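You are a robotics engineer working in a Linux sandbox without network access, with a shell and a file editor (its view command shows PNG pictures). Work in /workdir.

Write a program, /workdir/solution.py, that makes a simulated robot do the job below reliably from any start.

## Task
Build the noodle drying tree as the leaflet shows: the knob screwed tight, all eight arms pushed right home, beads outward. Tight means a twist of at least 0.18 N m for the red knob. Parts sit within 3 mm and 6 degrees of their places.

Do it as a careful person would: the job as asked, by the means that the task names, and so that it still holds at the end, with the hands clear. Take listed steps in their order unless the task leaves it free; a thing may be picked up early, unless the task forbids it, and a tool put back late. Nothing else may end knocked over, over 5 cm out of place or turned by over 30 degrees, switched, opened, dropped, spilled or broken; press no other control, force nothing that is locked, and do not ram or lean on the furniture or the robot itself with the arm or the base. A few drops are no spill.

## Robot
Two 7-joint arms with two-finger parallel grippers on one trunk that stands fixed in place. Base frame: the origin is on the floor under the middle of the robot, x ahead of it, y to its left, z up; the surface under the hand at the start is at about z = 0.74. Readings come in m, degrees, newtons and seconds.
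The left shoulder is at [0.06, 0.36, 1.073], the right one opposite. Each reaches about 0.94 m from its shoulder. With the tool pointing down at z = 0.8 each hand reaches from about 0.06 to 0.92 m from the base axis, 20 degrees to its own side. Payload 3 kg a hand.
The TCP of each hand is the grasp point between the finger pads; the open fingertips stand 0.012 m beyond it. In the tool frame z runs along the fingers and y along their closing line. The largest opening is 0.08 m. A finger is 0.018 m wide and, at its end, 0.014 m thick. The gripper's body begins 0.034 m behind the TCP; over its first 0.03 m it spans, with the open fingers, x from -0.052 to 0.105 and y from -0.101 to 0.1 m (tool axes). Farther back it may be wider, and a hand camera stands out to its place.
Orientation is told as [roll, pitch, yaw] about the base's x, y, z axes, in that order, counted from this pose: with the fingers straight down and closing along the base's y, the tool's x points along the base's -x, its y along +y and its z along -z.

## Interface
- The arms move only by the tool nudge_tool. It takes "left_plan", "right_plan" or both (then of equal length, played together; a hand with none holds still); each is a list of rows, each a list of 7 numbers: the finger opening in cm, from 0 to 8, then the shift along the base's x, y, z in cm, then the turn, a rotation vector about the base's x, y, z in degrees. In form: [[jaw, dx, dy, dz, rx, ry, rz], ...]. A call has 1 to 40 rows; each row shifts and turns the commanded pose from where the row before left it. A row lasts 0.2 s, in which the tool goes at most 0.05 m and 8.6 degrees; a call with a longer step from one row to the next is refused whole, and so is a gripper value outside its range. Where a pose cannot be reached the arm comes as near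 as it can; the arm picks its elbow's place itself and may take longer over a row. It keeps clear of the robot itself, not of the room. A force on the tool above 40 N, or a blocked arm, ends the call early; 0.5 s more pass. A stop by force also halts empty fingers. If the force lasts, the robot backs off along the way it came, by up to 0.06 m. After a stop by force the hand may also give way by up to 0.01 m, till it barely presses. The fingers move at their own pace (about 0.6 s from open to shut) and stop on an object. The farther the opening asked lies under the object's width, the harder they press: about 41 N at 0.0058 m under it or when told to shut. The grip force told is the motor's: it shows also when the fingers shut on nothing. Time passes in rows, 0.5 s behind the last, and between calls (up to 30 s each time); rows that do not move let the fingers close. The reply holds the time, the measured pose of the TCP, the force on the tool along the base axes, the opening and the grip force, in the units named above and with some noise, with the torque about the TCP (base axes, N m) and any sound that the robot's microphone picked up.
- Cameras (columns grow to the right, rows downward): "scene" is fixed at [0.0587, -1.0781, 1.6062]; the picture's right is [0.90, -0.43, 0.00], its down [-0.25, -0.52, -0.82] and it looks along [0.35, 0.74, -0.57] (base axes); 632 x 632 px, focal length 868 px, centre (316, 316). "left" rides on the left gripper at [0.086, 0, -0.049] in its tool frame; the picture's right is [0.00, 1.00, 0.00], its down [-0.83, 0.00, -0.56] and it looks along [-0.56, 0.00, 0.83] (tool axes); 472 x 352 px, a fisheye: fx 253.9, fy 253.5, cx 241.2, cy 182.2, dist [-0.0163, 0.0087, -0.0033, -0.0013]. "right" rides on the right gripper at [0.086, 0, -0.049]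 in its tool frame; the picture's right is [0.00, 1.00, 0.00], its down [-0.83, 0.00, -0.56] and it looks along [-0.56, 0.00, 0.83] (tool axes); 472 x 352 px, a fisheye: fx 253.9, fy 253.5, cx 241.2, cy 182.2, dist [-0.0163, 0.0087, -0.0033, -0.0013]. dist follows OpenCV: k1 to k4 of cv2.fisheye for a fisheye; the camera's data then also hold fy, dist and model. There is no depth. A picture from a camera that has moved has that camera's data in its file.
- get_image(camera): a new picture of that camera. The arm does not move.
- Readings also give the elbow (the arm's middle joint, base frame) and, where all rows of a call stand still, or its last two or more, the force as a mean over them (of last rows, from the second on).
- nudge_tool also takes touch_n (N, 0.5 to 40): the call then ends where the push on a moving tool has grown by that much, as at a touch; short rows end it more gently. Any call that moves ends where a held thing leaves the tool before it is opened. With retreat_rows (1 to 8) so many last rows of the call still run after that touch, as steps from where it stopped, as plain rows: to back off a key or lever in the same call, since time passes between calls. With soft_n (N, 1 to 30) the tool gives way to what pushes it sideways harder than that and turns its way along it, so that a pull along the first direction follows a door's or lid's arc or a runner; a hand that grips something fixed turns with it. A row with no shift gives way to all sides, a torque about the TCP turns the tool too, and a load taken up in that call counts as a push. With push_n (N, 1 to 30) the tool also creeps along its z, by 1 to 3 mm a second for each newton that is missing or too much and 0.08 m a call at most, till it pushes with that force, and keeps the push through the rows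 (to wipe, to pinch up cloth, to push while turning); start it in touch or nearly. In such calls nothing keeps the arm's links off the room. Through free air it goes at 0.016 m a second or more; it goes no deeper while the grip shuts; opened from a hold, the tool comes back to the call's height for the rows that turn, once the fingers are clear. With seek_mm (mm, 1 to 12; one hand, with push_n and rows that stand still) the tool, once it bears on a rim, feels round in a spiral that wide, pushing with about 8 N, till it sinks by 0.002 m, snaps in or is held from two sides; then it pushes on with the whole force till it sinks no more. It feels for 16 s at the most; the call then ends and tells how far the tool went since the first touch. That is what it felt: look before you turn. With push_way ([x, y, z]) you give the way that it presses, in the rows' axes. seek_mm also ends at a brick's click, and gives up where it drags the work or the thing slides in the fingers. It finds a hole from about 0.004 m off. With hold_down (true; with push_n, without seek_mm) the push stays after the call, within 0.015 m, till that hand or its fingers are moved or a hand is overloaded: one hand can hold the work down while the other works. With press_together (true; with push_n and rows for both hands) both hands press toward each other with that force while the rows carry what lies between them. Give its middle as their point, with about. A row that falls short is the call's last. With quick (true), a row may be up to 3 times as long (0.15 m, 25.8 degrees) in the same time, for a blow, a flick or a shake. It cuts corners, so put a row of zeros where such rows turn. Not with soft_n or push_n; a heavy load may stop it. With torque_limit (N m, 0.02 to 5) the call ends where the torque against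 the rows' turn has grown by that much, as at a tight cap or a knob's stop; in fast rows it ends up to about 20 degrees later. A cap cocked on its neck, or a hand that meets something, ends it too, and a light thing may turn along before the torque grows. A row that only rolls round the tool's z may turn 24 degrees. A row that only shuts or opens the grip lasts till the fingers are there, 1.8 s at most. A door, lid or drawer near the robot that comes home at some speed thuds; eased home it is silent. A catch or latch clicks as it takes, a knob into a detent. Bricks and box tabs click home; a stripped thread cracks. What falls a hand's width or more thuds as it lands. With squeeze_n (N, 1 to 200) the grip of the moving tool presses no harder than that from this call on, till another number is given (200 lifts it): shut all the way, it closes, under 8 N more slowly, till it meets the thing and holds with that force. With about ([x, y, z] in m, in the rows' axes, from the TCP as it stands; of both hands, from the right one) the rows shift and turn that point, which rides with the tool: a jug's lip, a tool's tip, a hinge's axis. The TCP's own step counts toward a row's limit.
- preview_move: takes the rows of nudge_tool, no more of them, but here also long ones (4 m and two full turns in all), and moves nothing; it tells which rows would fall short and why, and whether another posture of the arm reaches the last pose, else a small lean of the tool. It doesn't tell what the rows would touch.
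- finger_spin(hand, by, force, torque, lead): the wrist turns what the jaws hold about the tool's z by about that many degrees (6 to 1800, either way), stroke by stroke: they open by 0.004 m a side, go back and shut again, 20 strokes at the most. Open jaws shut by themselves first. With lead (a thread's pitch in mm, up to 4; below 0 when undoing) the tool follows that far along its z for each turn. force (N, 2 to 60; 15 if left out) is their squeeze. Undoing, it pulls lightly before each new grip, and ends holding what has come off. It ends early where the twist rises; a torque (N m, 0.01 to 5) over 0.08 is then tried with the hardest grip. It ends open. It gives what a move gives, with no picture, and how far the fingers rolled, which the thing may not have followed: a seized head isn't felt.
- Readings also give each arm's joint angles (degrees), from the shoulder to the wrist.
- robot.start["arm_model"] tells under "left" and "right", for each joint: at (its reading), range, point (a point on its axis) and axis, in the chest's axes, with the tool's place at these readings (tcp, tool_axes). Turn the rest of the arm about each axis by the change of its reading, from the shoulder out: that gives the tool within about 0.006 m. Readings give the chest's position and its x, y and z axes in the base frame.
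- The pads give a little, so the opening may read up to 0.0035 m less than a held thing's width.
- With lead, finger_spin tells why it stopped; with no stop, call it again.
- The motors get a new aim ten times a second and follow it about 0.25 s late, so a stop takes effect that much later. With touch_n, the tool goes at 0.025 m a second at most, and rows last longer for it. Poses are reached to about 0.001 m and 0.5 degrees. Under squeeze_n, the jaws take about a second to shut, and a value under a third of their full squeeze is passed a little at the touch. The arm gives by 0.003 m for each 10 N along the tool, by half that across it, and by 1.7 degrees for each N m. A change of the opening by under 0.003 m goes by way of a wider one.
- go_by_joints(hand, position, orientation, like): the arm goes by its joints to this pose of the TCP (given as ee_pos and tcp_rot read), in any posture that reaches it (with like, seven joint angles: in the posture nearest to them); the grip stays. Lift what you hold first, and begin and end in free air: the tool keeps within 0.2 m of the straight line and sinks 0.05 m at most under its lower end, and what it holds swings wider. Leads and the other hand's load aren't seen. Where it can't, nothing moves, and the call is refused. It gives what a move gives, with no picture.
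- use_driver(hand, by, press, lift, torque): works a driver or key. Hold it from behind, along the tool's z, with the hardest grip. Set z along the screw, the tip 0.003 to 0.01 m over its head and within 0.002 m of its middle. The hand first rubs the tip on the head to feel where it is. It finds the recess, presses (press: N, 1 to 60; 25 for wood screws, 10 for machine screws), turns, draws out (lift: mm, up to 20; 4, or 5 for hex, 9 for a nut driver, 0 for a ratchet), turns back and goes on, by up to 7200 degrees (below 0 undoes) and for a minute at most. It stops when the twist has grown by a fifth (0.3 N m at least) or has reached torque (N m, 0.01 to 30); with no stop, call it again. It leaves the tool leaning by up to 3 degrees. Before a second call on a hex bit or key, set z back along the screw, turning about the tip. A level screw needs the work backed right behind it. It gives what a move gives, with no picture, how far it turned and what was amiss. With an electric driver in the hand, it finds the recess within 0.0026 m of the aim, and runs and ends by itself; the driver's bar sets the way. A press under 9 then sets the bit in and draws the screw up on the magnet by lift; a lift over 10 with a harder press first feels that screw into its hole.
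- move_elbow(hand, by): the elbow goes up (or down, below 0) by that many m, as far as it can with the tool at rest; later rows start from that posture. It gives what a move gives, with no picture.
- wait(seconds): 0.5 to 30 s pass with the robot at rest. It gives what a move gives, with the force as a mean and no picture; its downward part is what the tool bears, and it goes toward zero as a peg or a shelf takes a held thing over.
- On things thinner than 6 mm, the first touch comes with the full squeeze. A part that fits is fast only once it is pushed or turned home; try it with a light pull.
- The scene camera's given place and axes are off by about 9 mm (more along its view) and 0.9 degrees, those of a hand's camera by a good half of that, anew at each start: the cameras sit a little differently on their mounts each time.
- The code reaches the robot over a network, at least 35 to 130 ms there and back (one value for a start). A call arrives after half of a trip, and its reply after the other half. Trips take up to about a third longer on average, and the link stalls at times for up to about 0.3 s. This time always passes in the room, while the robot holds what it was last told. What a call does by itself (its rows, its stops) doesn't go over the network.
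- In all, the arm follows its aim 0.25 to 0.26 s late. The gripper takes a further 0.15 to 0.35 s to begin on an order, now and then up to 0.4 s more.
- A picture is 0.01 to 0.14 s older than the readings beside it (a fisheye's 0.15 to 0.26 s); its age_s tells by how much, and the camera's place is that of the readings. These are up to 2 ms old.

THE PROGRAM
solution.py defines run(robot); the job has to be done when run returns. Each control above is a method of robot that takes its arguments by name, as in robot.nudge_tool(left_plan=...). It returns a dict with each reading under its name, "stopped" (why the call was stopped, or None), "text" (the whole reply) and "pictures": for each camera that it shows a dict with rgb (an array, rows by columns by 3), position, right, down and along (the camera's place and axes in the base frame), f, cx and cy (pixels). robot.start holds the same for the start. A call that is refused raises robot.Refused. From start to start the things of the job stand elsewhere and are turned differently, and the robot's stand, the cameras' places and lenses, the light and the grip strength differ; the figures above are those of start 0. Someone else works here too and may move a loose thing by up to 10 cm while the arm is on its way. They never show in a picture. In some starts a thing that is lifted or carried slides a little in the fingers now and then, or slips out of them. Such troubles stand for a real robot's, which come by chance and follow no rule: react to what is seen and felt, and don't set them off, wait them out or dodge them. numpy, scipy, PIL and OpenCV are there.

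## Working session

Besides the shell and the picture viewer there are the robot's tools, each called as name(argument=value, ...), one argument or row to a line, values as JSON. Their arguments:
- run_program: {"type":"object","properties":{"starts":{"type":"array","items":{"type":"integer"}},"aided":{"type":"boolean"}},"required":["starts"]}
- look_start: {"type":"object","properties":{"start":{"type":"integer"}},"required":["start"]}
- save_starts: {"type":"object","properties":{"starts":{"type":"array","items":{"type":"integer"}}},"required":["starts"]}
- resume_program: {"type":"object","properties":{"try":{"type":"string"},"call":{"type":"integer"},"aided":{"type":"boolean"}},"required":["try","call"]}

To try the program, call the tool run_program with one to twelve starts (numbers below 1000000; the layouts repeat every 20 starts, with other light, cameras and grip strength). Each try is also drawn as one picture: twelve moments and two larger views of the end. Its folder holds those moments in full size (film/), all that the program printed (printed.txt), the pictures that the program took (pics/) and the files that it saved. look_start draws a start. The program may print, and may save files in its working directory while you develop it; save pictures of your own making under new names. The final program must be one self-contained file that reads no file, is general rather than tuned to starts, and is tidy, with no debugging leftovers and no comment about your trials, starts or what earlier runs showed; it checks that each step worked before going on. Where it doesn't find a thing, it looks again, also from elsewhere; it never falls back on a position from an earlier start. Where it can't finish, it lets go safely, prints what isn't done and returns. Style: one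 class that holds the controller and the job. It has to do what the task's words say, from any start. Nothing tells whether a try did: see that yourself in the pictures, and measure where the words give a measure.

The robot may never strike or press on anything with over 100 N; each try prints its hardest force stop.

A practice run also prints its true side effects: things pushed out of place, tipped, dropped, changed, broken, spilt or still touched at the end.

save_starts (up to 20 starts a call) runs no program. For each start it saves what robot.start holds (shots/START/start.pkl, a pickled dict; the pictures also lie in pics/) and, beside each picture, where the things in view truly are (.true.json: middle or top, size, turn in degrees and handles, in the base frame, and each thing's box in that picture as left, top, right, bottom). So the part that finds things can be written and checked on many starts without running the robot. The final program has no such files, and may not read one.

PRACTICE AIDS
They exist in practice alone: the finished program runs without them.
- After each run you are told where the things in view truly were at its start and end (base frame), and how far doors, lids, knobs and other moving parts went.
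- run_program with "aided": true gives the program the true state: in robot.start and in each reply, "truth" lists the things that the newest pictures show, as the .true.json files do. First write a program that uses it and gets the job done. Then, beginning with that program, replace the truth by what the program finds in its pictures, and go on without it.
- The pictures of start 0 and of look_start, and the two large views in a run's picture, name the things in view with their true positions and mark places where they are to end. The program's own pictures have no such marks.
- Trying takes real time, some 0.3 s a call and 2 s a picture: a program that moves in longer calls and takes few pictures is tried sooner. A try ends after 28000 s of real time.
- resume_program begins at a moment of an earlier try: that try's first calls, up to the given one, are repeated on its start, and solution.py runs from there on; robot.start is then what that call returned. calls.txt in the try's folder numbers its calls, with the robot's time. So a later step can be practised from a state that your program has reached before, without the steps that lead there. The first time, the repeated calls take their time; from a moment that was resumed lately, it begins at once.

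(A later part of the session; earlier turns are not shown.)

View /workdir/dev/a.png

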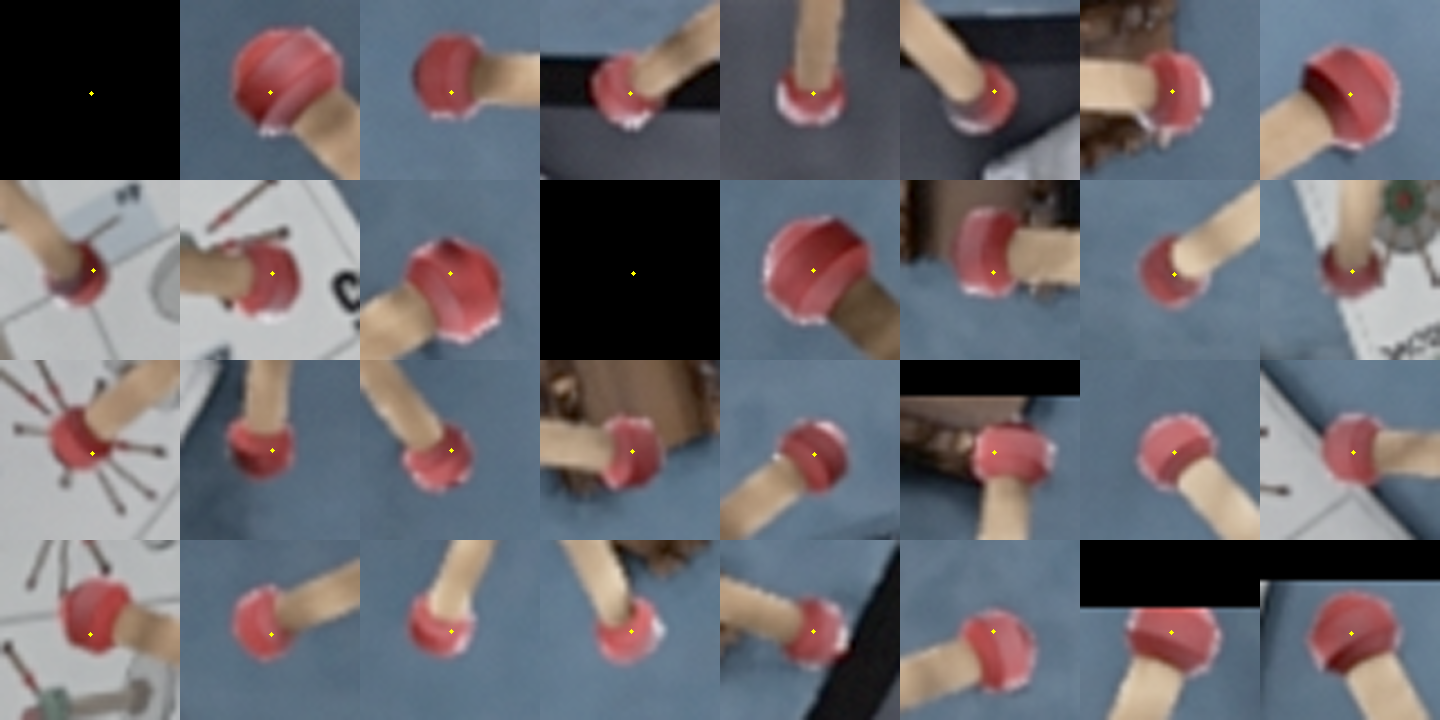

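```bash
cd /workdir; wc -l src/*.py dev/*.py; cat src/a_geom.py src/b_vision.py
```

```text
   222 src/a_geom.py
   355 src/b_vision.py
   450 src/c_class.py
   352 src/d_job.py
    44 dev/base.py
    33 dev/base2.py
    22 dev/c1.py
    31 dev/cam.py
    28 dev/e1.py
    28 dev/e10.py
    34 dev/e11.py
    17 dev/e12.py
    43 dev/e2.py
    26 dev/e3.py
    24 dev/e4.py
    22 dev/e5.py
     6 dev/e6.py
    12 dev/e7.py
    16 dev/e8.py
    15 dev/e9.py
     3 dev/ed.py
    84 dev/eng.py
    11 dev/h1.py
    10 dev/h2.py
    90 dev/hooks.py
    20 dev/k1.py
    33 dev/k2.py
    14 dev/lay.py
    15 dev/lv.py
    11 dev/mont.py
    35 dev/off.py
     5 dev/r1.py
     7 dev/r2.py
     7 dev/r3.py
    11 dev/rv.py
    22 dev/show.py
    37 dev/t1.py
    15 dev/t2.py
    47 dev/t3.py
    13 dev/t4.py
    46 dev/t5.py
    12 dev/t6.py
    16 dev/t7.py
    11 dev/v1.py
     8 dev/v2.py
  2363 total
"""Builds the noodle drying tree: post into the foot, hub, knob, then the eight arms.

Lengths are in metres and angles in degrees. A pose is a 4 x 4 matrix. Every part has its own
frame with z along its axis and the origin at the end that goes in first.
"""
import functools
import itertools
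from collections import Counter
from types import SimpleNamespace

import cv2
import numpy as np
from scipy import ndimage
from scipy.optimize import linear_sum_assignment
from scipy.spatial.transform import Rotation

HANDS = ("left", "right")
UP = np.array([0.0, 0.0, 1.0])
inv = np.linalg.inv
norm = np.linalg.norm


# ---------------------------------------------------------------- poses

def unit(v):
    return v / np.maximum(norm(v, axis=-1, keepdims=True), 1e-12)


def move(*offset):
    pose = np.eye(4)
    pose[:3, 3] = np.ravel(offset)
    return pose


def turn(*vector):
    pose = np.eye(4)
    pose[:3, :3] = Rotation.from_rotvec(np.ravel(vector), degrees=True).as_matrix()
    return pose


def yawed(angle):
    return turn(0, 0, angle)


def rotvec(poses):
    return Rotation.from_matrix(poses[..., :3, :3]).as_rotvec(degrees=True)


def apply(pose, points):
    return np.asarray(points) @ np.swapaxes(pose[..., :3, :3], -1, -2) + (
        pose[..., None, :3, 3] if pose.ndim > 2 else pose[:3, 3])


def heading(vector):
    return np.degrees(np.arctan2(vector[1], vector[0]))


def wrap(angle, period=360):
    return (angle + period / 2) % period - period / 2


def twist_between(start, end):
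    """The part of the turn from start to end that goes about the vertical."""
    quat = Rotation.from_matrix(end[:3, :3] @ start[:3, :3].T).as_quat()
    return wrap(2 * np.degrees(np.arctan2(quat[2], quat[3])))


def rows_to(start, end, step, way_round=0):
    """Poses on the straight way to end and one more at rest; way_round adds whole turns about the vertical."""
    twist = twist_between(start, end)
    tilt = rotvec(yawed(-twist) @ end @ inv(start))
    twist += 360 * way_round
    offset = end[:3, 3] - start[:3, 3]
    count = int(np.ceil(max(norm(offset) / step, np.hypot(twist, norm(tilt)) / 7.5, 1e-3)))
    shares = np.minimum(np.arange(1, count + 2) / count, 1)[:, None]
    turns = Rotation.from_rotvec(shares * UP * twist, degrees=True) * Rotation.from_rotvec(shares * tilt, degrees=True)
    poses = np.tile(np.eye(4), (count + 1, 1, 1))
    poses[:, :3, :3] = turns.as_matrix() @ start[:3, :3]
    poses[:, :3, 3] = start[:3, 3] + shares * offset
    return poses


def evened(poses):
    """The rows after the first pose, with overlong ones split and no more than one at rest in a row."""
    rows, resting = [], True
    for start, end in zip(poses, poses[1:]):
        still = np.allclose(start, end, atol=1e-6)
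        if norm((end - start)[:3, 3]) > 0.048:
            rows.extend(rows_to(start, end, 0.045)[:-1])
        elif not (still and resting):
            rows.append(end)
        resting = still
    return np.array(rows or poses[-1:])


DOWN = turn(0, 180, 0)
LYING = turn(0, 90, 0)


# ---------------------------------------------------------------- the robot's arms and hands

EASY_POSTURE = np.array([0.0, 15, 0, 120, 0, 50, 0])
CAMERA_MOUNT = move(0.086, 0, -0.049) @ turn(0, -34.17, 0) @ yawed(90)
PALM_BOXES = np.array([
    [[-0.030, -0.103, -0.105], [0.030, 0.103, -0.034]],
    [[-0.052, -0.040, -0.085], [0.000, 0.040, -0.043]],
    [[0.000, -0.022, -0.095], [0.112, 0.022, -0.049]],
    [[-0.045, -0.045, -0.200], [0.045, 0.045, -0.100]],
])


def finger_boxes(opening):
    half = opening / 2
    one = np.array([[[-0.009, half, -0.020], [0.009, half + 0.014, 0.012]],
                    [[-0.011, half, -0.036], [0.011, half + 0.026, -0.020]]])
    return np.concatenate([one, np.sort(one * [1, -1, 1], axis=1)])


def arm_from_model(model, chest):
    tool = move(model["tcp"])
    tool[:3, :3] = Rotation.from_matrix(np.array(model["tool_axes"]).T).as_matrix()
    axes = unit(np.array(model["axis"]) @ chest[:3, :3].T)
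    low, high = np.array(model["range"]).T
    return SimpleNamespace(at=np.array(model["at"]), low=low, high=high, axes=axes,
                           points=apply(chest, model["point"]), tool=chest @ tool,
                           cross=np.cross(np.eye(3), axes[:, None]))


def forward(arm, joints):
    """Tool poses and the joints' points and axes for a batch of joint angles."""
    angles = np.radians(joints - arm.at)[..., None, None]
    turns = np.eye(3) + np.sin(angles) * arm.cross + (1 - np.cos(angles)) * (arm.cross @ arm.cross)
    steps = np.tile(np.eye(4), (len(joints), 7, 1, 1))
    steps[..., :3, :3] = turns
    steps[..., :3, 3] = arm.points - np.einsum("njab,jb->nja", turns, arm.points)
    for j in range(1, 7):
        steps[:, j] = steps[:, j - 1] @ steps[:, j]
    points = np.einsum("njab,jb->nja", steps[..., :3, :3], arm.points) + steps[..., :3, 3]
    return steps[:, 6] @ arm.tool, points, np.einsum("njab,jb->nja", steps[..., :3, :3], arm.axes)


def inverse(arm, goals, joints, rounds, relax=0.0, free_roll=False):
    """Damped least squares from the given joints; returns the joints and what is still missing."""
    low, high = arm.low.copy(), arm.high.copy()
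    if free_roll:
        low[6], high[6] = -np.inf, np.inf
    for round_no in range(rounds + 1):
        tools, points, axes = forward(arm, joints)
        change = goals[:, :3, :3] @ np.swapaxes(tools[:, :3, :3], 1, 2)
        error = np.c_[goals[:, :3, 3] - tools[:, :3, 3], 0.2 * np.radians(rotvec(change))]
        miss = norm(error, axis=1)
        if round_no == rounds:
            break
        error *= np.minimum(1, 0.1 / np.maximum(miss, 1e-9))[:, None]
        jacobian = np.concatenate([np.cross(axes, tools[:, None, :3, 3] - points), 0.2 * axes], 2)
        pull = np.radians(EASY_POSTURE - joints) * [0.3, 0, 1, 0, 0.3, 0, 0] * relax * (round_no < rounds - 4)
        error -= np.einsum("nja,nj->na", jacobian, pull)
        gram = np.swapaxes(jacobian, 1, 2) @ jacobian + 2e-4 * np.eye(6)
        step = pull + (jacobian @ np.linalg.solve(gram, error[..., None]))[..., 0]
        joints = np.clip(joints + np.degrees(np.clip(step, -0.5, 0.5)), low, high)
    if free_roll:
        middle = (arm.low[6] + arm.high[6]) / 2
        joints[:, 6] = middle + wrap(joints[:, 6] - middle)
    return joints, miss


def posture_for(arm, goals):
    """The relaxed, elbow-up joint angles for each goal, and by how much they miss it."""
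    offset = goals[:, :3, 3] - arm.points[0]
    bearing = np.degrees(np.arctan2(offset[:, 1], offset[:, 0]))
    seed = np.tile(EASY_POSTURE, (len(goals), 1))
    zero = forward(arm, EASY_POSTURE[None])[0][0, :3, 3] - arm.points[0]
    seed[:, 0] = wrap(bearing - heading(zero)) * arm.axes[0, 2]
    tools, _, axes = forward(arm, seed)
    change = Rotation.from_matrix(goals[:, :3, :3] @ np.swapaxes(tools[:, :3, :3], 1, 2)).as_quat()
    seed[:, 6] = 2 * np.degrees(np.arctan2((change[:, :3] * axes[:, 6]).sum(1), change[:, 3]))
    return inverse(arm, goals, seed, 22, relax=0.4, free_roll=True)


def strain(arm, joints, miss):
    """Cost of postures: out of reach, near a joint's end, or nearly stretched."""
    room = np.minimum(joints - arm.low, arm.high - joints)
    tight = np.maximum(0, 1 - room / [20, 15, 20, 8, 20, 15, 20])
    stretched = np.maximum(0, (70 - joints[:, 3]) / 28)
    return 6 * (tight ** 2).sum(1) + 3 * stretched ** 3 + 4000 * np.maximum(0, miss - 0.0015)


def link_balls(arm, joints):
    """Balls (centres, radii) that cover the wrist and the forearm."""
    tools, points, axes = forward(arm, joints)
    wrist, elbow = points[:, 5], points[:, 3]
    flange = tools[:, :3, 3] - 0.21 * tools[:, :3, 2]
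    centres = [flange, flange - 0.035 * tools[:, :3, 2], wrist + 0.04 * axes[:, 5], wrist - 0.04 * axes[:, 5]]
    centres += [wrist + share * (elbow - wrist) for share in (0.2, 0.4, 0.65)]
    return np.stack(centres, 1), np.array([0.055, 0.055, 0.06, 0.06, 0.085, 0.08, 0.07])


def box_gaps(tools, boxes, balls):
    """Distance from each ball to the nearest of the boxes, for each tool pose."""
    local = ((balls[:, :3] - tools[:, None, :3, 3]) @ tools[:, :3, :3]).astype(np.float32)
    nearest = np.full(local.shape[:2], np.inf, np.float32)
    for low, high in boxes.astype(np.float32):
        outside = np.maximum(np.abs(local - (low + high) / 2) - (high - low) / 2, 0)
        nearest = np.minimum(nearest, np.einsum("nmk,nmk->nm", outside, outside))
    return np.sqrt(nearest) - balls[:, 3]


def ball_gaps(centres, radii, balls):
    """Distance from each ball to the nearest of a moving set of balls, for each place of the set."""
    squares = ((centres ** 2).sum(2)[..., None] + (balls[:, :3] ** 2).sum(1) - 2 * centres @ balls[:, :3].T)
    return (np.sqrt(np.maximum(squares, 0)) - radii[:, None]).min(1) - balls[:, 3]


def lowest(tools, boxes):
    middle, half = boxes.mean(1), (boxes[:, 1] - boxes[:, 0]) / 2
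    return (tools[:, 2, 3, None] + tools[:, 2, :3] @ middle.T - np.abs(tools[:, 2, :3]) @ half.T).min(1)


def squeeze(gap, wanted):
    """Cost of a gap that is smaller than wanted; steep once the things would touch."""
    short = np.maximum(0, 1 - gap / wanted)
    return 4 * short ** 2 + np.where(gap <= 0, 30 - 2000 * gap, 0)


# ---------------------------------------------------------------- the parts

SOCKET_FLOOR, SOCKET_TOP = 0.025, 0.055
POST_SHOULDER, POST_TENON, POST_LENGTH = 0.185, 0.222, 0.231
HUB_RADIUS, HUB_HEIGHT, HOLE_HEIGHT, HOLE_BOTTOM = 0.038, 0.038, 0.013, 0.014
BEAD_PLACE, REST_HEIGHT, THREAD_TRAVEL = 0.130, 0.0227, 0.006

EDGE_COLOURS = {
    "green": (-0.3, 1, -0.7), "wood": (1, 0, -1), "red": (1, -1, 0), "dark": (-0.33, -0.34, -0.33),
    "light": (0.33, 0.34, 0.33), "brown": (-0.2, -0.4, -0.4),
}


def solid(profile_mm, sides, colour):
    """A turned or square body, given as (height, radius) pairs, with its convex edges."""
    z, r = np.array(profile_mm, float).T / 1000
    angle = (np.arange(sides) + 0.5) * 2 * np.pi / sides
    corner = r * (np.sqrt(2) if sides == 4 else 1)
    corners = np.stack([np.outer(corner, np.cos(angle)), np.outer(corner, np.sin(angle)),
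                        np.outer(z, np.ones(sides))], -1)
    facing, dz, dr = angle + np.pi / sides, np.diff(z), np.diff(r)
    faces = unit(np.stack([np.outer(dz, np.cos(facing)), np.outer(dz, np.sin(facing)),
                           np.outer(-dr, np.ones(sides))], -1))
    cap = np.tile(UP, (1, sides, 1))
    bands = np.concatenate([-cap, faces, cap])
    ring, rising = np.diff(np.arctan2(np.r_[-1, -dr, 1], np.r_[0, dz, 0])) > 1e-6, dz > 1e-4
    pairs = [(corners[ring], corners[:-1][rising]), (np.roll(corners, -1, 1)[ring], corners[1:][rising]),
             (bands[:-1][ring], faces[rising]), (bands[1:][ring], np.roll(faces, 1, 1)[rising])]
    edges = [np.concatenate([half.reshape(-1, 3) for half in pair]) for pair in pairs]
    return SimpleNamespace(z=z, r=r, square=sides == 4, colour=colour, edges=edges)


def mouth(pose, radius_mm, square):
    """The rim of a dark hole that opens along the pose's z."""
    if square:
        outward = np.repeat([[1.0, 0, 0], [0, 1, 0], [-1, 0, 0], [0, -1, 0]], 9, 0)
        points = outward + np.tile(np.linspace(-0.8, 0.8, 9), 4)[:, None] * np.cross(UP, outward)
    else:
        angle = np.arange(16) * np.pi / 8
        points = outward = np.c_[np.cos(angle), np.sin(angle), 0 * angle]
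    return SimpleNamespace(colour="dark", edges=None, facing=pose[:3, 2],
                           points=apply(pose, points * radius_mm / 1000), outward=outward @ pose[:3, :3].T)


def hole_pose(number):
    """Where an arm sits in the hub's frame when it is right home."""
    return yawed(45 * number) @ move(HOLE_BOTTOM, 0, HOLE_HEIGHT) @ LYING


SHAPES = {
    "foot": [solid([(0, 85), (22.4, 85), (22.9, 84.5)], 96, "light"),
             solid([(19, 21), (55, 21)], 4, "brown"), mouth(move(0, 0, SOCKET_TOP), 12.5, True)],
    "post": [solid([(0, 10.2), (1.8, 12), (185, 12), (185.01, 7), (219, 7), (222, 4)], 4, "wood")],
    "hub": [solid([(0, 38), (25.3, 38), (25.31, 16.8), (38, 16.8)], 64, "green"),
            mouth(move(0, 0, HUB_HEIGHT), 7.3, True)]
           + [mouth(hole_pose(k) @ move(0, 0, 0.0236), 6.8, False) for k in range(8)],
    "knob": [solid([(0, 12), (10, 12), (10.01, 12.6), (12.3, 16), (25.6, 16), (31, 11.8), (34, 5)], 48, "red")],
    "arm": [solid([(0, 3.5), (1.5, 5), (123, 5)], 48, "wood"),
            solid([(130 - 8.6 * np.cos(a), 8.7 * np.sin(a)) for a in np.radians(np.arange(15, 180, 15))], 24, "red")],
}

# What shows well of the parts in the hand, and once they are built in.
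HELD_SHAPES = dict(SHAPES, knob=[solid([(0.2, 11.8), (10, 11.8), (10.01, 12.6), (12.3, 15.8), (16, 15.8)], 48, "red")])
FITTED_SHAPES = {
    "post": [solid([(30, 12), (185, 12), (185.01, 7), (219, 7), (222, 4)], 4, "wood")],
    "hub": SHAPES["hub"][:1],
    "knob": SHAPES["knob"],
    "arm": [solid([(26, 5), (123, 5)], 48, "wood"), SHAPES["arm"][1]],
}
SEATS = {"post": np.eye(4), "hub": move(0, 0, POST_SHOULDER), "knob": move(0, 0, POST_SHOULDER + HUB_HEIGHT)}


def balls_along(first, last, radius, pitch=0.008):
    z = np.linspace(first, last, int(np.ceil((last - first) / pitch)) + 1)
    return np.c_[0 * z, 0 * z, z, radius + 0 * z]


def balls_round(z, ring, radius, count):
    angle = np.arange(count) * 2 * np.pi / count
    return np.c_[ring * np.cos(angle), ring * np.sin(angle), z + 0 * angle, radius + 0 * angle]


BULK = {
    "foot": np.r_[balls_round(0.009, 0.072, 0.016, 24), balls_round(0.009, 0.045, 0.016, 14),
                  balls_round(0.044, 0.016, 0.015, 8)],
    "post": np.r_[balls_along(0.012, 0.173, 0.016, 0.014), balls_along(0.19, 0.222, 0.01)],
    "hub": np.r_[balls_round(0.013, 0.025, 0.014, 16), balls_round(0.03, 0.008, 0.01, 6)],
    "knob": balls_along(0.01, 0.018, 0.017),
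    "arm": np.r_[balls_along(0.004, 0.12, 0.0055), balls_along(BEAD_PLACE, BEAD_PLACE, 0.009)],
}


def bulk(kind, pose):
    return np.c_[apply(pose, BULK[kind][:, :3]), BULK[kind][:, 3]]


def rings(*radii):
    angle = np.arange(12) * np.pi / 6
    return np.concatenate([radius * np.c_[np.cos(angle + radius), np.sin(angle + radius)] for radius in radii])


def lines(first, last, *sides):
    return np.array([(u, v) for u in np.linspace(first, last, 8) for v in sides], float)


# How each part looks from above: its resting pose, the number of headings to try, the place on its
# axis that is searched for, and spots round that place (in mm) that must or must not have a tint.
PATTERNS = {
    "foot": (np.eye(4), 1, 0, [
        ("white", True, rings(50, 65, 76)), ("table", True, rings(95, 102)), ("white", False, rings(4, 12))]),
    "hub": (np.eye(4), 1, 0, [
        ("green", True, rings(14, 24, 33)), ("green", False, rings(45, 52)), ("white", False, rings(46, 53))]),
    "knob": (np.eye(4), 1, 0, [
        ("red", True, rings(5, 12)), ("red", True, rings(13)), ("red", False, rings(22, 28)),
        ("white", False, rings(23, 29)), ("wood", False, rings(20, 26))]),
    "post": (move(0, 0, 0.012) @ LYING, 120, 0.1, [
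        ("wood", True, rings(4, 9)), ("wood", True, lines(-96, -40, -8, 8)), ("wood", True, lines(20, 80, -8, 8)),
        ("wood", True, lines(60, 116, -3, 3)), ("wood", False, lines(92, 120, -12, 12)),
        ("wood", False, lines(-98, 80, -21, 21)), ("wood", False, lines(-120, -105, -6, 6))]),
    "arm": (move(0, 0, REST_HEIGHT) @ LYING, 180, BEAD_PLACE, [
        ("red", True, rings(2, 4.5)), ("wood", True, lines(-126, -70, -2, 2)), ("wood", True, lines(-65, -13, -2, 2)),
        ("red", False, rings(15)), ("wood", False, lines(-125, -15, -12, 12))]),
}


# ---------------------------------------------------------------- pictures

TABLE_COLOUR = np.array([60.0, 79.0, 98.0])


def nudged(values):
    """A small pose change from three shifts in mm and three turns in degrees."""
    return move(np.asarray(values[:3]) / 1000) @ turn(values[3:6])


def project(lens, points):
    """Pixels of points that are given in the fisheye camera's own axes."""
    across = norm(points[..., :2], axis=-1) + 1e-12
    angle = np.minimum(np.arctan2(across, points[..., 2]), 1.5)
    bent = angle * np.polyval(np.r_[lens.dist[::-1], 1], angle ** 2)
    return points[..., :2] * (bent / across)[..., None] * lens.focal + lens.centre


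def sample(image, pixels):
    flat = pixels.reshape(-1, pixels.shape[-2], 2).astype(np.float32)
    values = cv2.remap(image, flat[..., 0], flat[..., 1], cv2.INTER_LINEAR)
    return values.reshape(pixels.shape[:-1] + image.shape[2:])


def clear_pixels(lens, size, mount, opening):
    """Marks the pixels that show the room rather than the hand or the lens's dark corners."""
    mask = np.zeros(size, np.uint8)
    cv2.circle(mask, tuple(int(c) for c in lens.centre), int(1.05 * lens.focal[0]), 1, -1)
    mask[:3], mask[-3:], mask[:, :3], mask[:, -3:] = 0, 0, 0, 0
    grid = np.array(list(itertools.product(np.linspace(0, 1, 3), repeat=3)))
    knuckle = np.array([[-0.011, opening / 2 + 0.01, -0.036], [0.011, opening / 2 + 0.035, -0.026]])
    boxes = [*finger_boxes(opening), PALM_BOXES[0], knuckle, np.sort(knuckle * [1, -1, 1], axis=0)]
    for low, high in boxes:
        corners = project(lens, apply(inv(mount), low - 0.001 + grid * (high - low + 0.002)))
        if high[1] - low[1] < 0.1:
            cv2.fillConvexPoly(mask, cv2.convexHull(np.round(corners).astype(np.int32)), 0)
    return mask.astype(np.float32)


def masked(view, camera, balls):
    """The view without the pixels that the balls cover."""
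    clear, local = view.clear.copy(), apply(inv(camera), balls[:, :3])
    radii = 1.15 * view.lens.focal[0] * balls[:, 3] / norm(local, axis=1)
    for pixel, radius in zip(project(view.lens, local), radii):
        cv2.circle(clear, (round(pixel[0]), round(pixel[1])), round(radius) + 2, 0, -1)
    return SimpleNamespace(**{**vars(view), "clear": clear})


def tints(rgb):
    """How much each pixel of a white-balanced picture looks like each material, from 0 to 1."""
    def above(value, limit, soft):
        return np.clip((value - limit) / soft + 0.5, 0, 1)

    red, green, blue = np.moveaxis(np.log(rgb + 8), -1, 0)
    warm, cool, bright = red - green, blue - green, green - np.log(TABLE_COLOUR[1] + 8)
    return {
        "table": above(-warm, 0.12, 0.06) * above(cool, 0.07, 0.06),
        "white": above(bright, 0.25, 0.15) * above(0.13, abs(warm), 0.06) * above(0.14, abs(cool), 0.06),
        "green": above(-warm, 0.14, 0.08) * above(-cool, 0.03, 0.08),
        "red": above(warm, 0.45, 0.15) * above(cool, -0.14, 0.08) * above(red, np.log(65), 0.3),
        "wood": above(warm, 0.05, 0.06) * above(0.42, warm, 0.1) * above(-cool, 0.1, 0.06) * above(bright, -0.4, 0.3),
    }


def seen_from_above(views, cameras, xs, ys, height):
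    """Maps of the tints on a level plane, blended from the views in which each spot shows."""
    plane = np.stack([*np.meshgrid(xs, ys), np.full((len(ys), len(xs)), height)], -1)
    total, maps = 1e-6, {}
    for view, camera in zip(views, cameras):
        local = apply(inv(camera), plane)
        pixels = project(view.lens, local)
        weight = (sample(view.well_clear, pixels) > 0.99) * (0.4 / norm(local, axis=-1)) ** 8
        total = total + weight
        for name, image in view.tints.items():
            maps[name] = maps.get(name, 0) + weight * sample(image, pixels)
    return {name: (values / total).astype(np.float32) for name, values in maps.items()}


def match_pattern(kind, maps, xs, ys, table):
    """All places in the maps that look like the part, best first, as (score, pose) pairs."""
    resting, headings, middle, pattern = PATTERNS[kind]
    pitch, border = 1000 * (xs[1] - xs[0]), 60
    width = len(xs) + 2 * border
    flat = {name: np.pad(maps[name], border).ravel() for name, _, _ in pattern}

    def rate(cells, terms, angle):
        score = 1
        for name, wanted, spots in terms:
            steps = np.round(spots @ yawed(angle)[:2, :2].T / pitch).astype(int) @ [1, width]
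            share = flat[name][cells[:, None] + steps].mean(1)
            score = score * (share if wanted else 1 - share)
        return score

    cells = np.flatnonzero(np.pad(maps["on table"], border))
    rough = rate(cells, pattern[:1], 0)
    cells = cells[np.argsort(-rough)[:min(30000 // min(headings, 15), (rough > 0.4).sum())]]
    scores = np.array([rate(cells, pattern, k * 360 / headings) for k in range(headings)])
    best, places = scores.max(0), np.c_[xs[cells % width - border], ys[cells // width - border]]
    found = []
    while len(best) and best.max() > 0.22:
        k = best.argmax()
        place = move(*places[k], table) @ yawed(scores[:, k].argmax() * 360 / headings)
        found.append((float(best[k]), place @ resting @ move(0, 0, -middle)))
        best[norm(places - places[k], axis=1) < (0.016 if kind == "arm" else 0.06)] = 0
    return found


def table_area(table_tint):
    """The filled outline of the largest patch of the table's colour."""
    labels, _ = ndimage.label(ndimage.binary_opening(table_tint > 0.5, iterations=2))
    area = np.zeros(labels.shape, np.uint8)
    if labels.any():
        rows, columns = np.nonzero(labels == np.bincount(labels[labels > 0]).argmax())
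        cv2.fillConvexPoly(area, cv2.convexHull(np.c_[columns, rows].astype(np.int32)), 1)
    return area > 0


def standing_things(views, cameras, table):
    """Balls over everything that stands on the table: what no view can see past to the table."""
    xs, ys, heights = np.arange(0.1, 1.3, 0.02), np.arange(-0.9, 0.9, 0.02), np.arange(0.01, 0.29, 0.025)
    grid = np.stack(np.meshgrid(xs, ys, table + heights, indexing="ij"), -1).transpose(2, 1, 0, 3)
    free = np.zeros(grid.shape[:3], bool)
    for view, camera in zip(views, cameras):
        free |= sample(view.tints["table"] * view.well_clear, project(view.lens, apply(inv(camera), grid))) > 0.5
    ceiling = 0.06 + 2.2 * 0.02 * ndimage.distance_transform_edt(~free[0])
    filled = np.logical_and.accumulate(~free, 0) & (heights[:, None, None] < ceiling)
    filled &= ndimage.binary_erosion(table_area(free[0] * 1.0))
    shell = filled & ~ndimage.binary_erosion(filled, border_value=1)
    return np.c_[grid[shell], np.full(shell.sum(), 0.015)]


def contour(piece, eye):
    """Points on a piece's outline as seen from eye, with the outward direction at each."""
    if piece.edges is None:
        shown = slice(None if unit(eye - piece.points.mean(0)) @ piece.facing > 0.4 else 0)
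        return piece.points[shown], piece.outward[shown]
    first, last, one, other = piece.edges
    a, b = ((eye - first) * one).sum(1), ((eye - first) * other).sum(1)
    rim = a * b < 0
    first, last = first[rim], last[rim]
    outward = unit(abs(b[rim, None]) * one[rim] + abs(a[rim, None]) * other[rim])
    counts = np.maximum(1, np.round(norm(last - first, axis=1) / 0.0015)).astype(int)
    edge = np.repeat(np.arange(len(counts)), counts)
    share = (np.arange(counts.sum()) - np.repeat(np.cumsum(counts) - counts, counts) + 0.5) / counts[edge]
    return first[edge] + share[:, None] * (last - first)[edge], outward[edge]


def outline(shape, pose, view):
    """The visible outline of a shape whose pose is given in the camera's axes."""
    eye = inv(pose)[:3, 3]
    rows = []
    for number, piece in enumerate(shape):
        points, outward = contour(piece, eye)
        steps = np.arange(0.005 if piece.edges is None else -0.1, 0.1, 0.002)
        sight = (points + 0.0006 * outward)[:, None] + unit(eye - points)[:, None] * steps[:, None]
        shown = np.ones(len(points), bool)
        for other in shape:
            if other.edges is not None:
                radius = abs(sight[..., :2]).max(-1) if other.square else norm(sight[..., :2], axis=-1)
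                inside = radius < np.interp(sight[..., 2], other.z, other.r, left=-1, right=-1)
                shown &= ~(inside & ((steps > 0) | (other.colour == piece.colour))).any(1)
        rows.append((points[shown], outward[shown], np.full(shown.sum(), number)))
    points, outward, pieces = (np.concatenate(column) for column in zip(*rows))
    pixels = project(view.lens, apply(pose, points))
    normals = unit(project(view.lens, apply(pose, points + 1e-4 * outward)) - pixels)
    shown = sample(view.clear, pixels[None])[0] > 0.99 if len(points) else np.zeros(0, bool)
    return points[shown], pixels[shown], normals[shown], pieces[shown]


def edge_offsets(view, pixels, normals, colours, reach):
    """How far along each normal the strongest fitting edge lies, and whether there is one."""
    steps = np.arange(-reach - 2, reach + 2.01, 0.5)
    line = pixels[:, None] + normals[:, None] * steps[:, None]
    side = normals[:, None, ::-1] * [-1, 1]
    profile = sum((sample(view.rgb, line + k * side) * colours[:, None]).sum(-1) for k in (-1, 0, 1)) / 3
    fall = -2 * ndimage.gaussian_filter1d(profile, 1.5, axis=1, order=1)
    peak = fall[:, 3:-3].argmax(1) + 3
    before, top, after = (fall[np.arange(len(peak)), peak + k] for k in (-1, 0, 1))
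    offsets = steps[peak] + 0.25 * (before - after) / np.minimum(before - 2 * top + after, -1e-6)
    return offsets, (top > 2.5) & (top >= before) & (top >= after)


def fit_outline(shape, views, place, spread, reaches):
    """Moves a shape until its outline lies on the pictures' edges.

    place(values, view) gives the shape's pose in that view's camera; the values start at zero and
    are expected within spread. Returns them with the share of the outline that found its edge.
    """
    spread = np.array(spread, float)
    values = np.zeros(len(spread))
    colours = np.array([EDGE_COLOURS[piece.colour] for piece in shape])
    for reach in reaches:
        slopes, offsets, found, pieces = [], [], [], []
        for view in views:
            points, pixels, normals, piece = outline(shape, place(values, view), view)
            if len(points):
                offset, good = edge_offsets(view, pixels, normals, colours[piece], reach)
                moved = [project(view.lens, apply(place(values + 0.01 * step, view), points))
                         for step in np.diag(spread)]
                slopes.append(((np.array(moved) - pixels) * normals).sum(2).T / 0.01)
                offsets.append(offset), found.append(good), pieces.append(piece)
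        if sum(map(len, offsets)) < 20:
            return SimpleNamespace(values=values, support=0.0, shares=np.zeros(len(shape)), scatter=np.inf)
        slopes, offsets, found, pieces = map(np.concatenate, (slopes, offsets, found, pieces))
        step = np.zeros(len(spread))
        for scale in np.geomspace(reach, max(0.4, reach / 6), 12):
            weights = 0.5 * found / (1 + ((offsets - slopes @ step) / scale) ** 2) ** 2
            step = np.linalg.solve(slopes.T @ (slopes * weights[:, None]) + np.eye(len(spread)),
                                   slopes.T @ (weights * offsets) - values / spread)
        values = values + step * spread
    misses = np.where(found, abs(offsets - slopes @ step), np.inf)
    shares = np.array([np.mean(misses[pieces == k] < 1) if (pieces == k).sum() > 7 else np.nan
                       for k in range(len(shape))])
    return SimpleNamespace(values=values, support=np.mean(misses < 1), shares=shares, scatter=np.median(misses))


def bore_offset(view, hub, hole):
    """How many degrees round the hub a hole's black bore lies from its expected place, times a weight; and the weight."""
    angles, heights = np.meshgrid(np.arange(-17, 17.1, 0.5), HOLE_HEIGHT + np.arange(-0.005, 0.0061, 0.001))
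    radius, pose = HUB_RADIUS - 0.0012, hub @ yawed(45 * hole)
    wall = np.stack([radius * np.cos(np.radians(angles)), radius * np.sin(np.radians(angles)), heights], -1)
    eye = unit(inv(pose)[:3, 3] - [HUB_RADIUS, 0, HOLE_HEIGHT])
    pixels = project(view.lens, apply(pose, wall))
    if eye[0] < max(0.12, 1.3 * abs(eye[1])) or sample(view.clear, pixels).min() < 0.99:
        return np.zeros(2)
    shade = sample(view.rgb[..., 1], pixels)
    dark = np.maximum(0, 0.5 - shade / np.percentile(shade, 75))
    return np.array([(dark * angles).mean(), dark.mean()])
```

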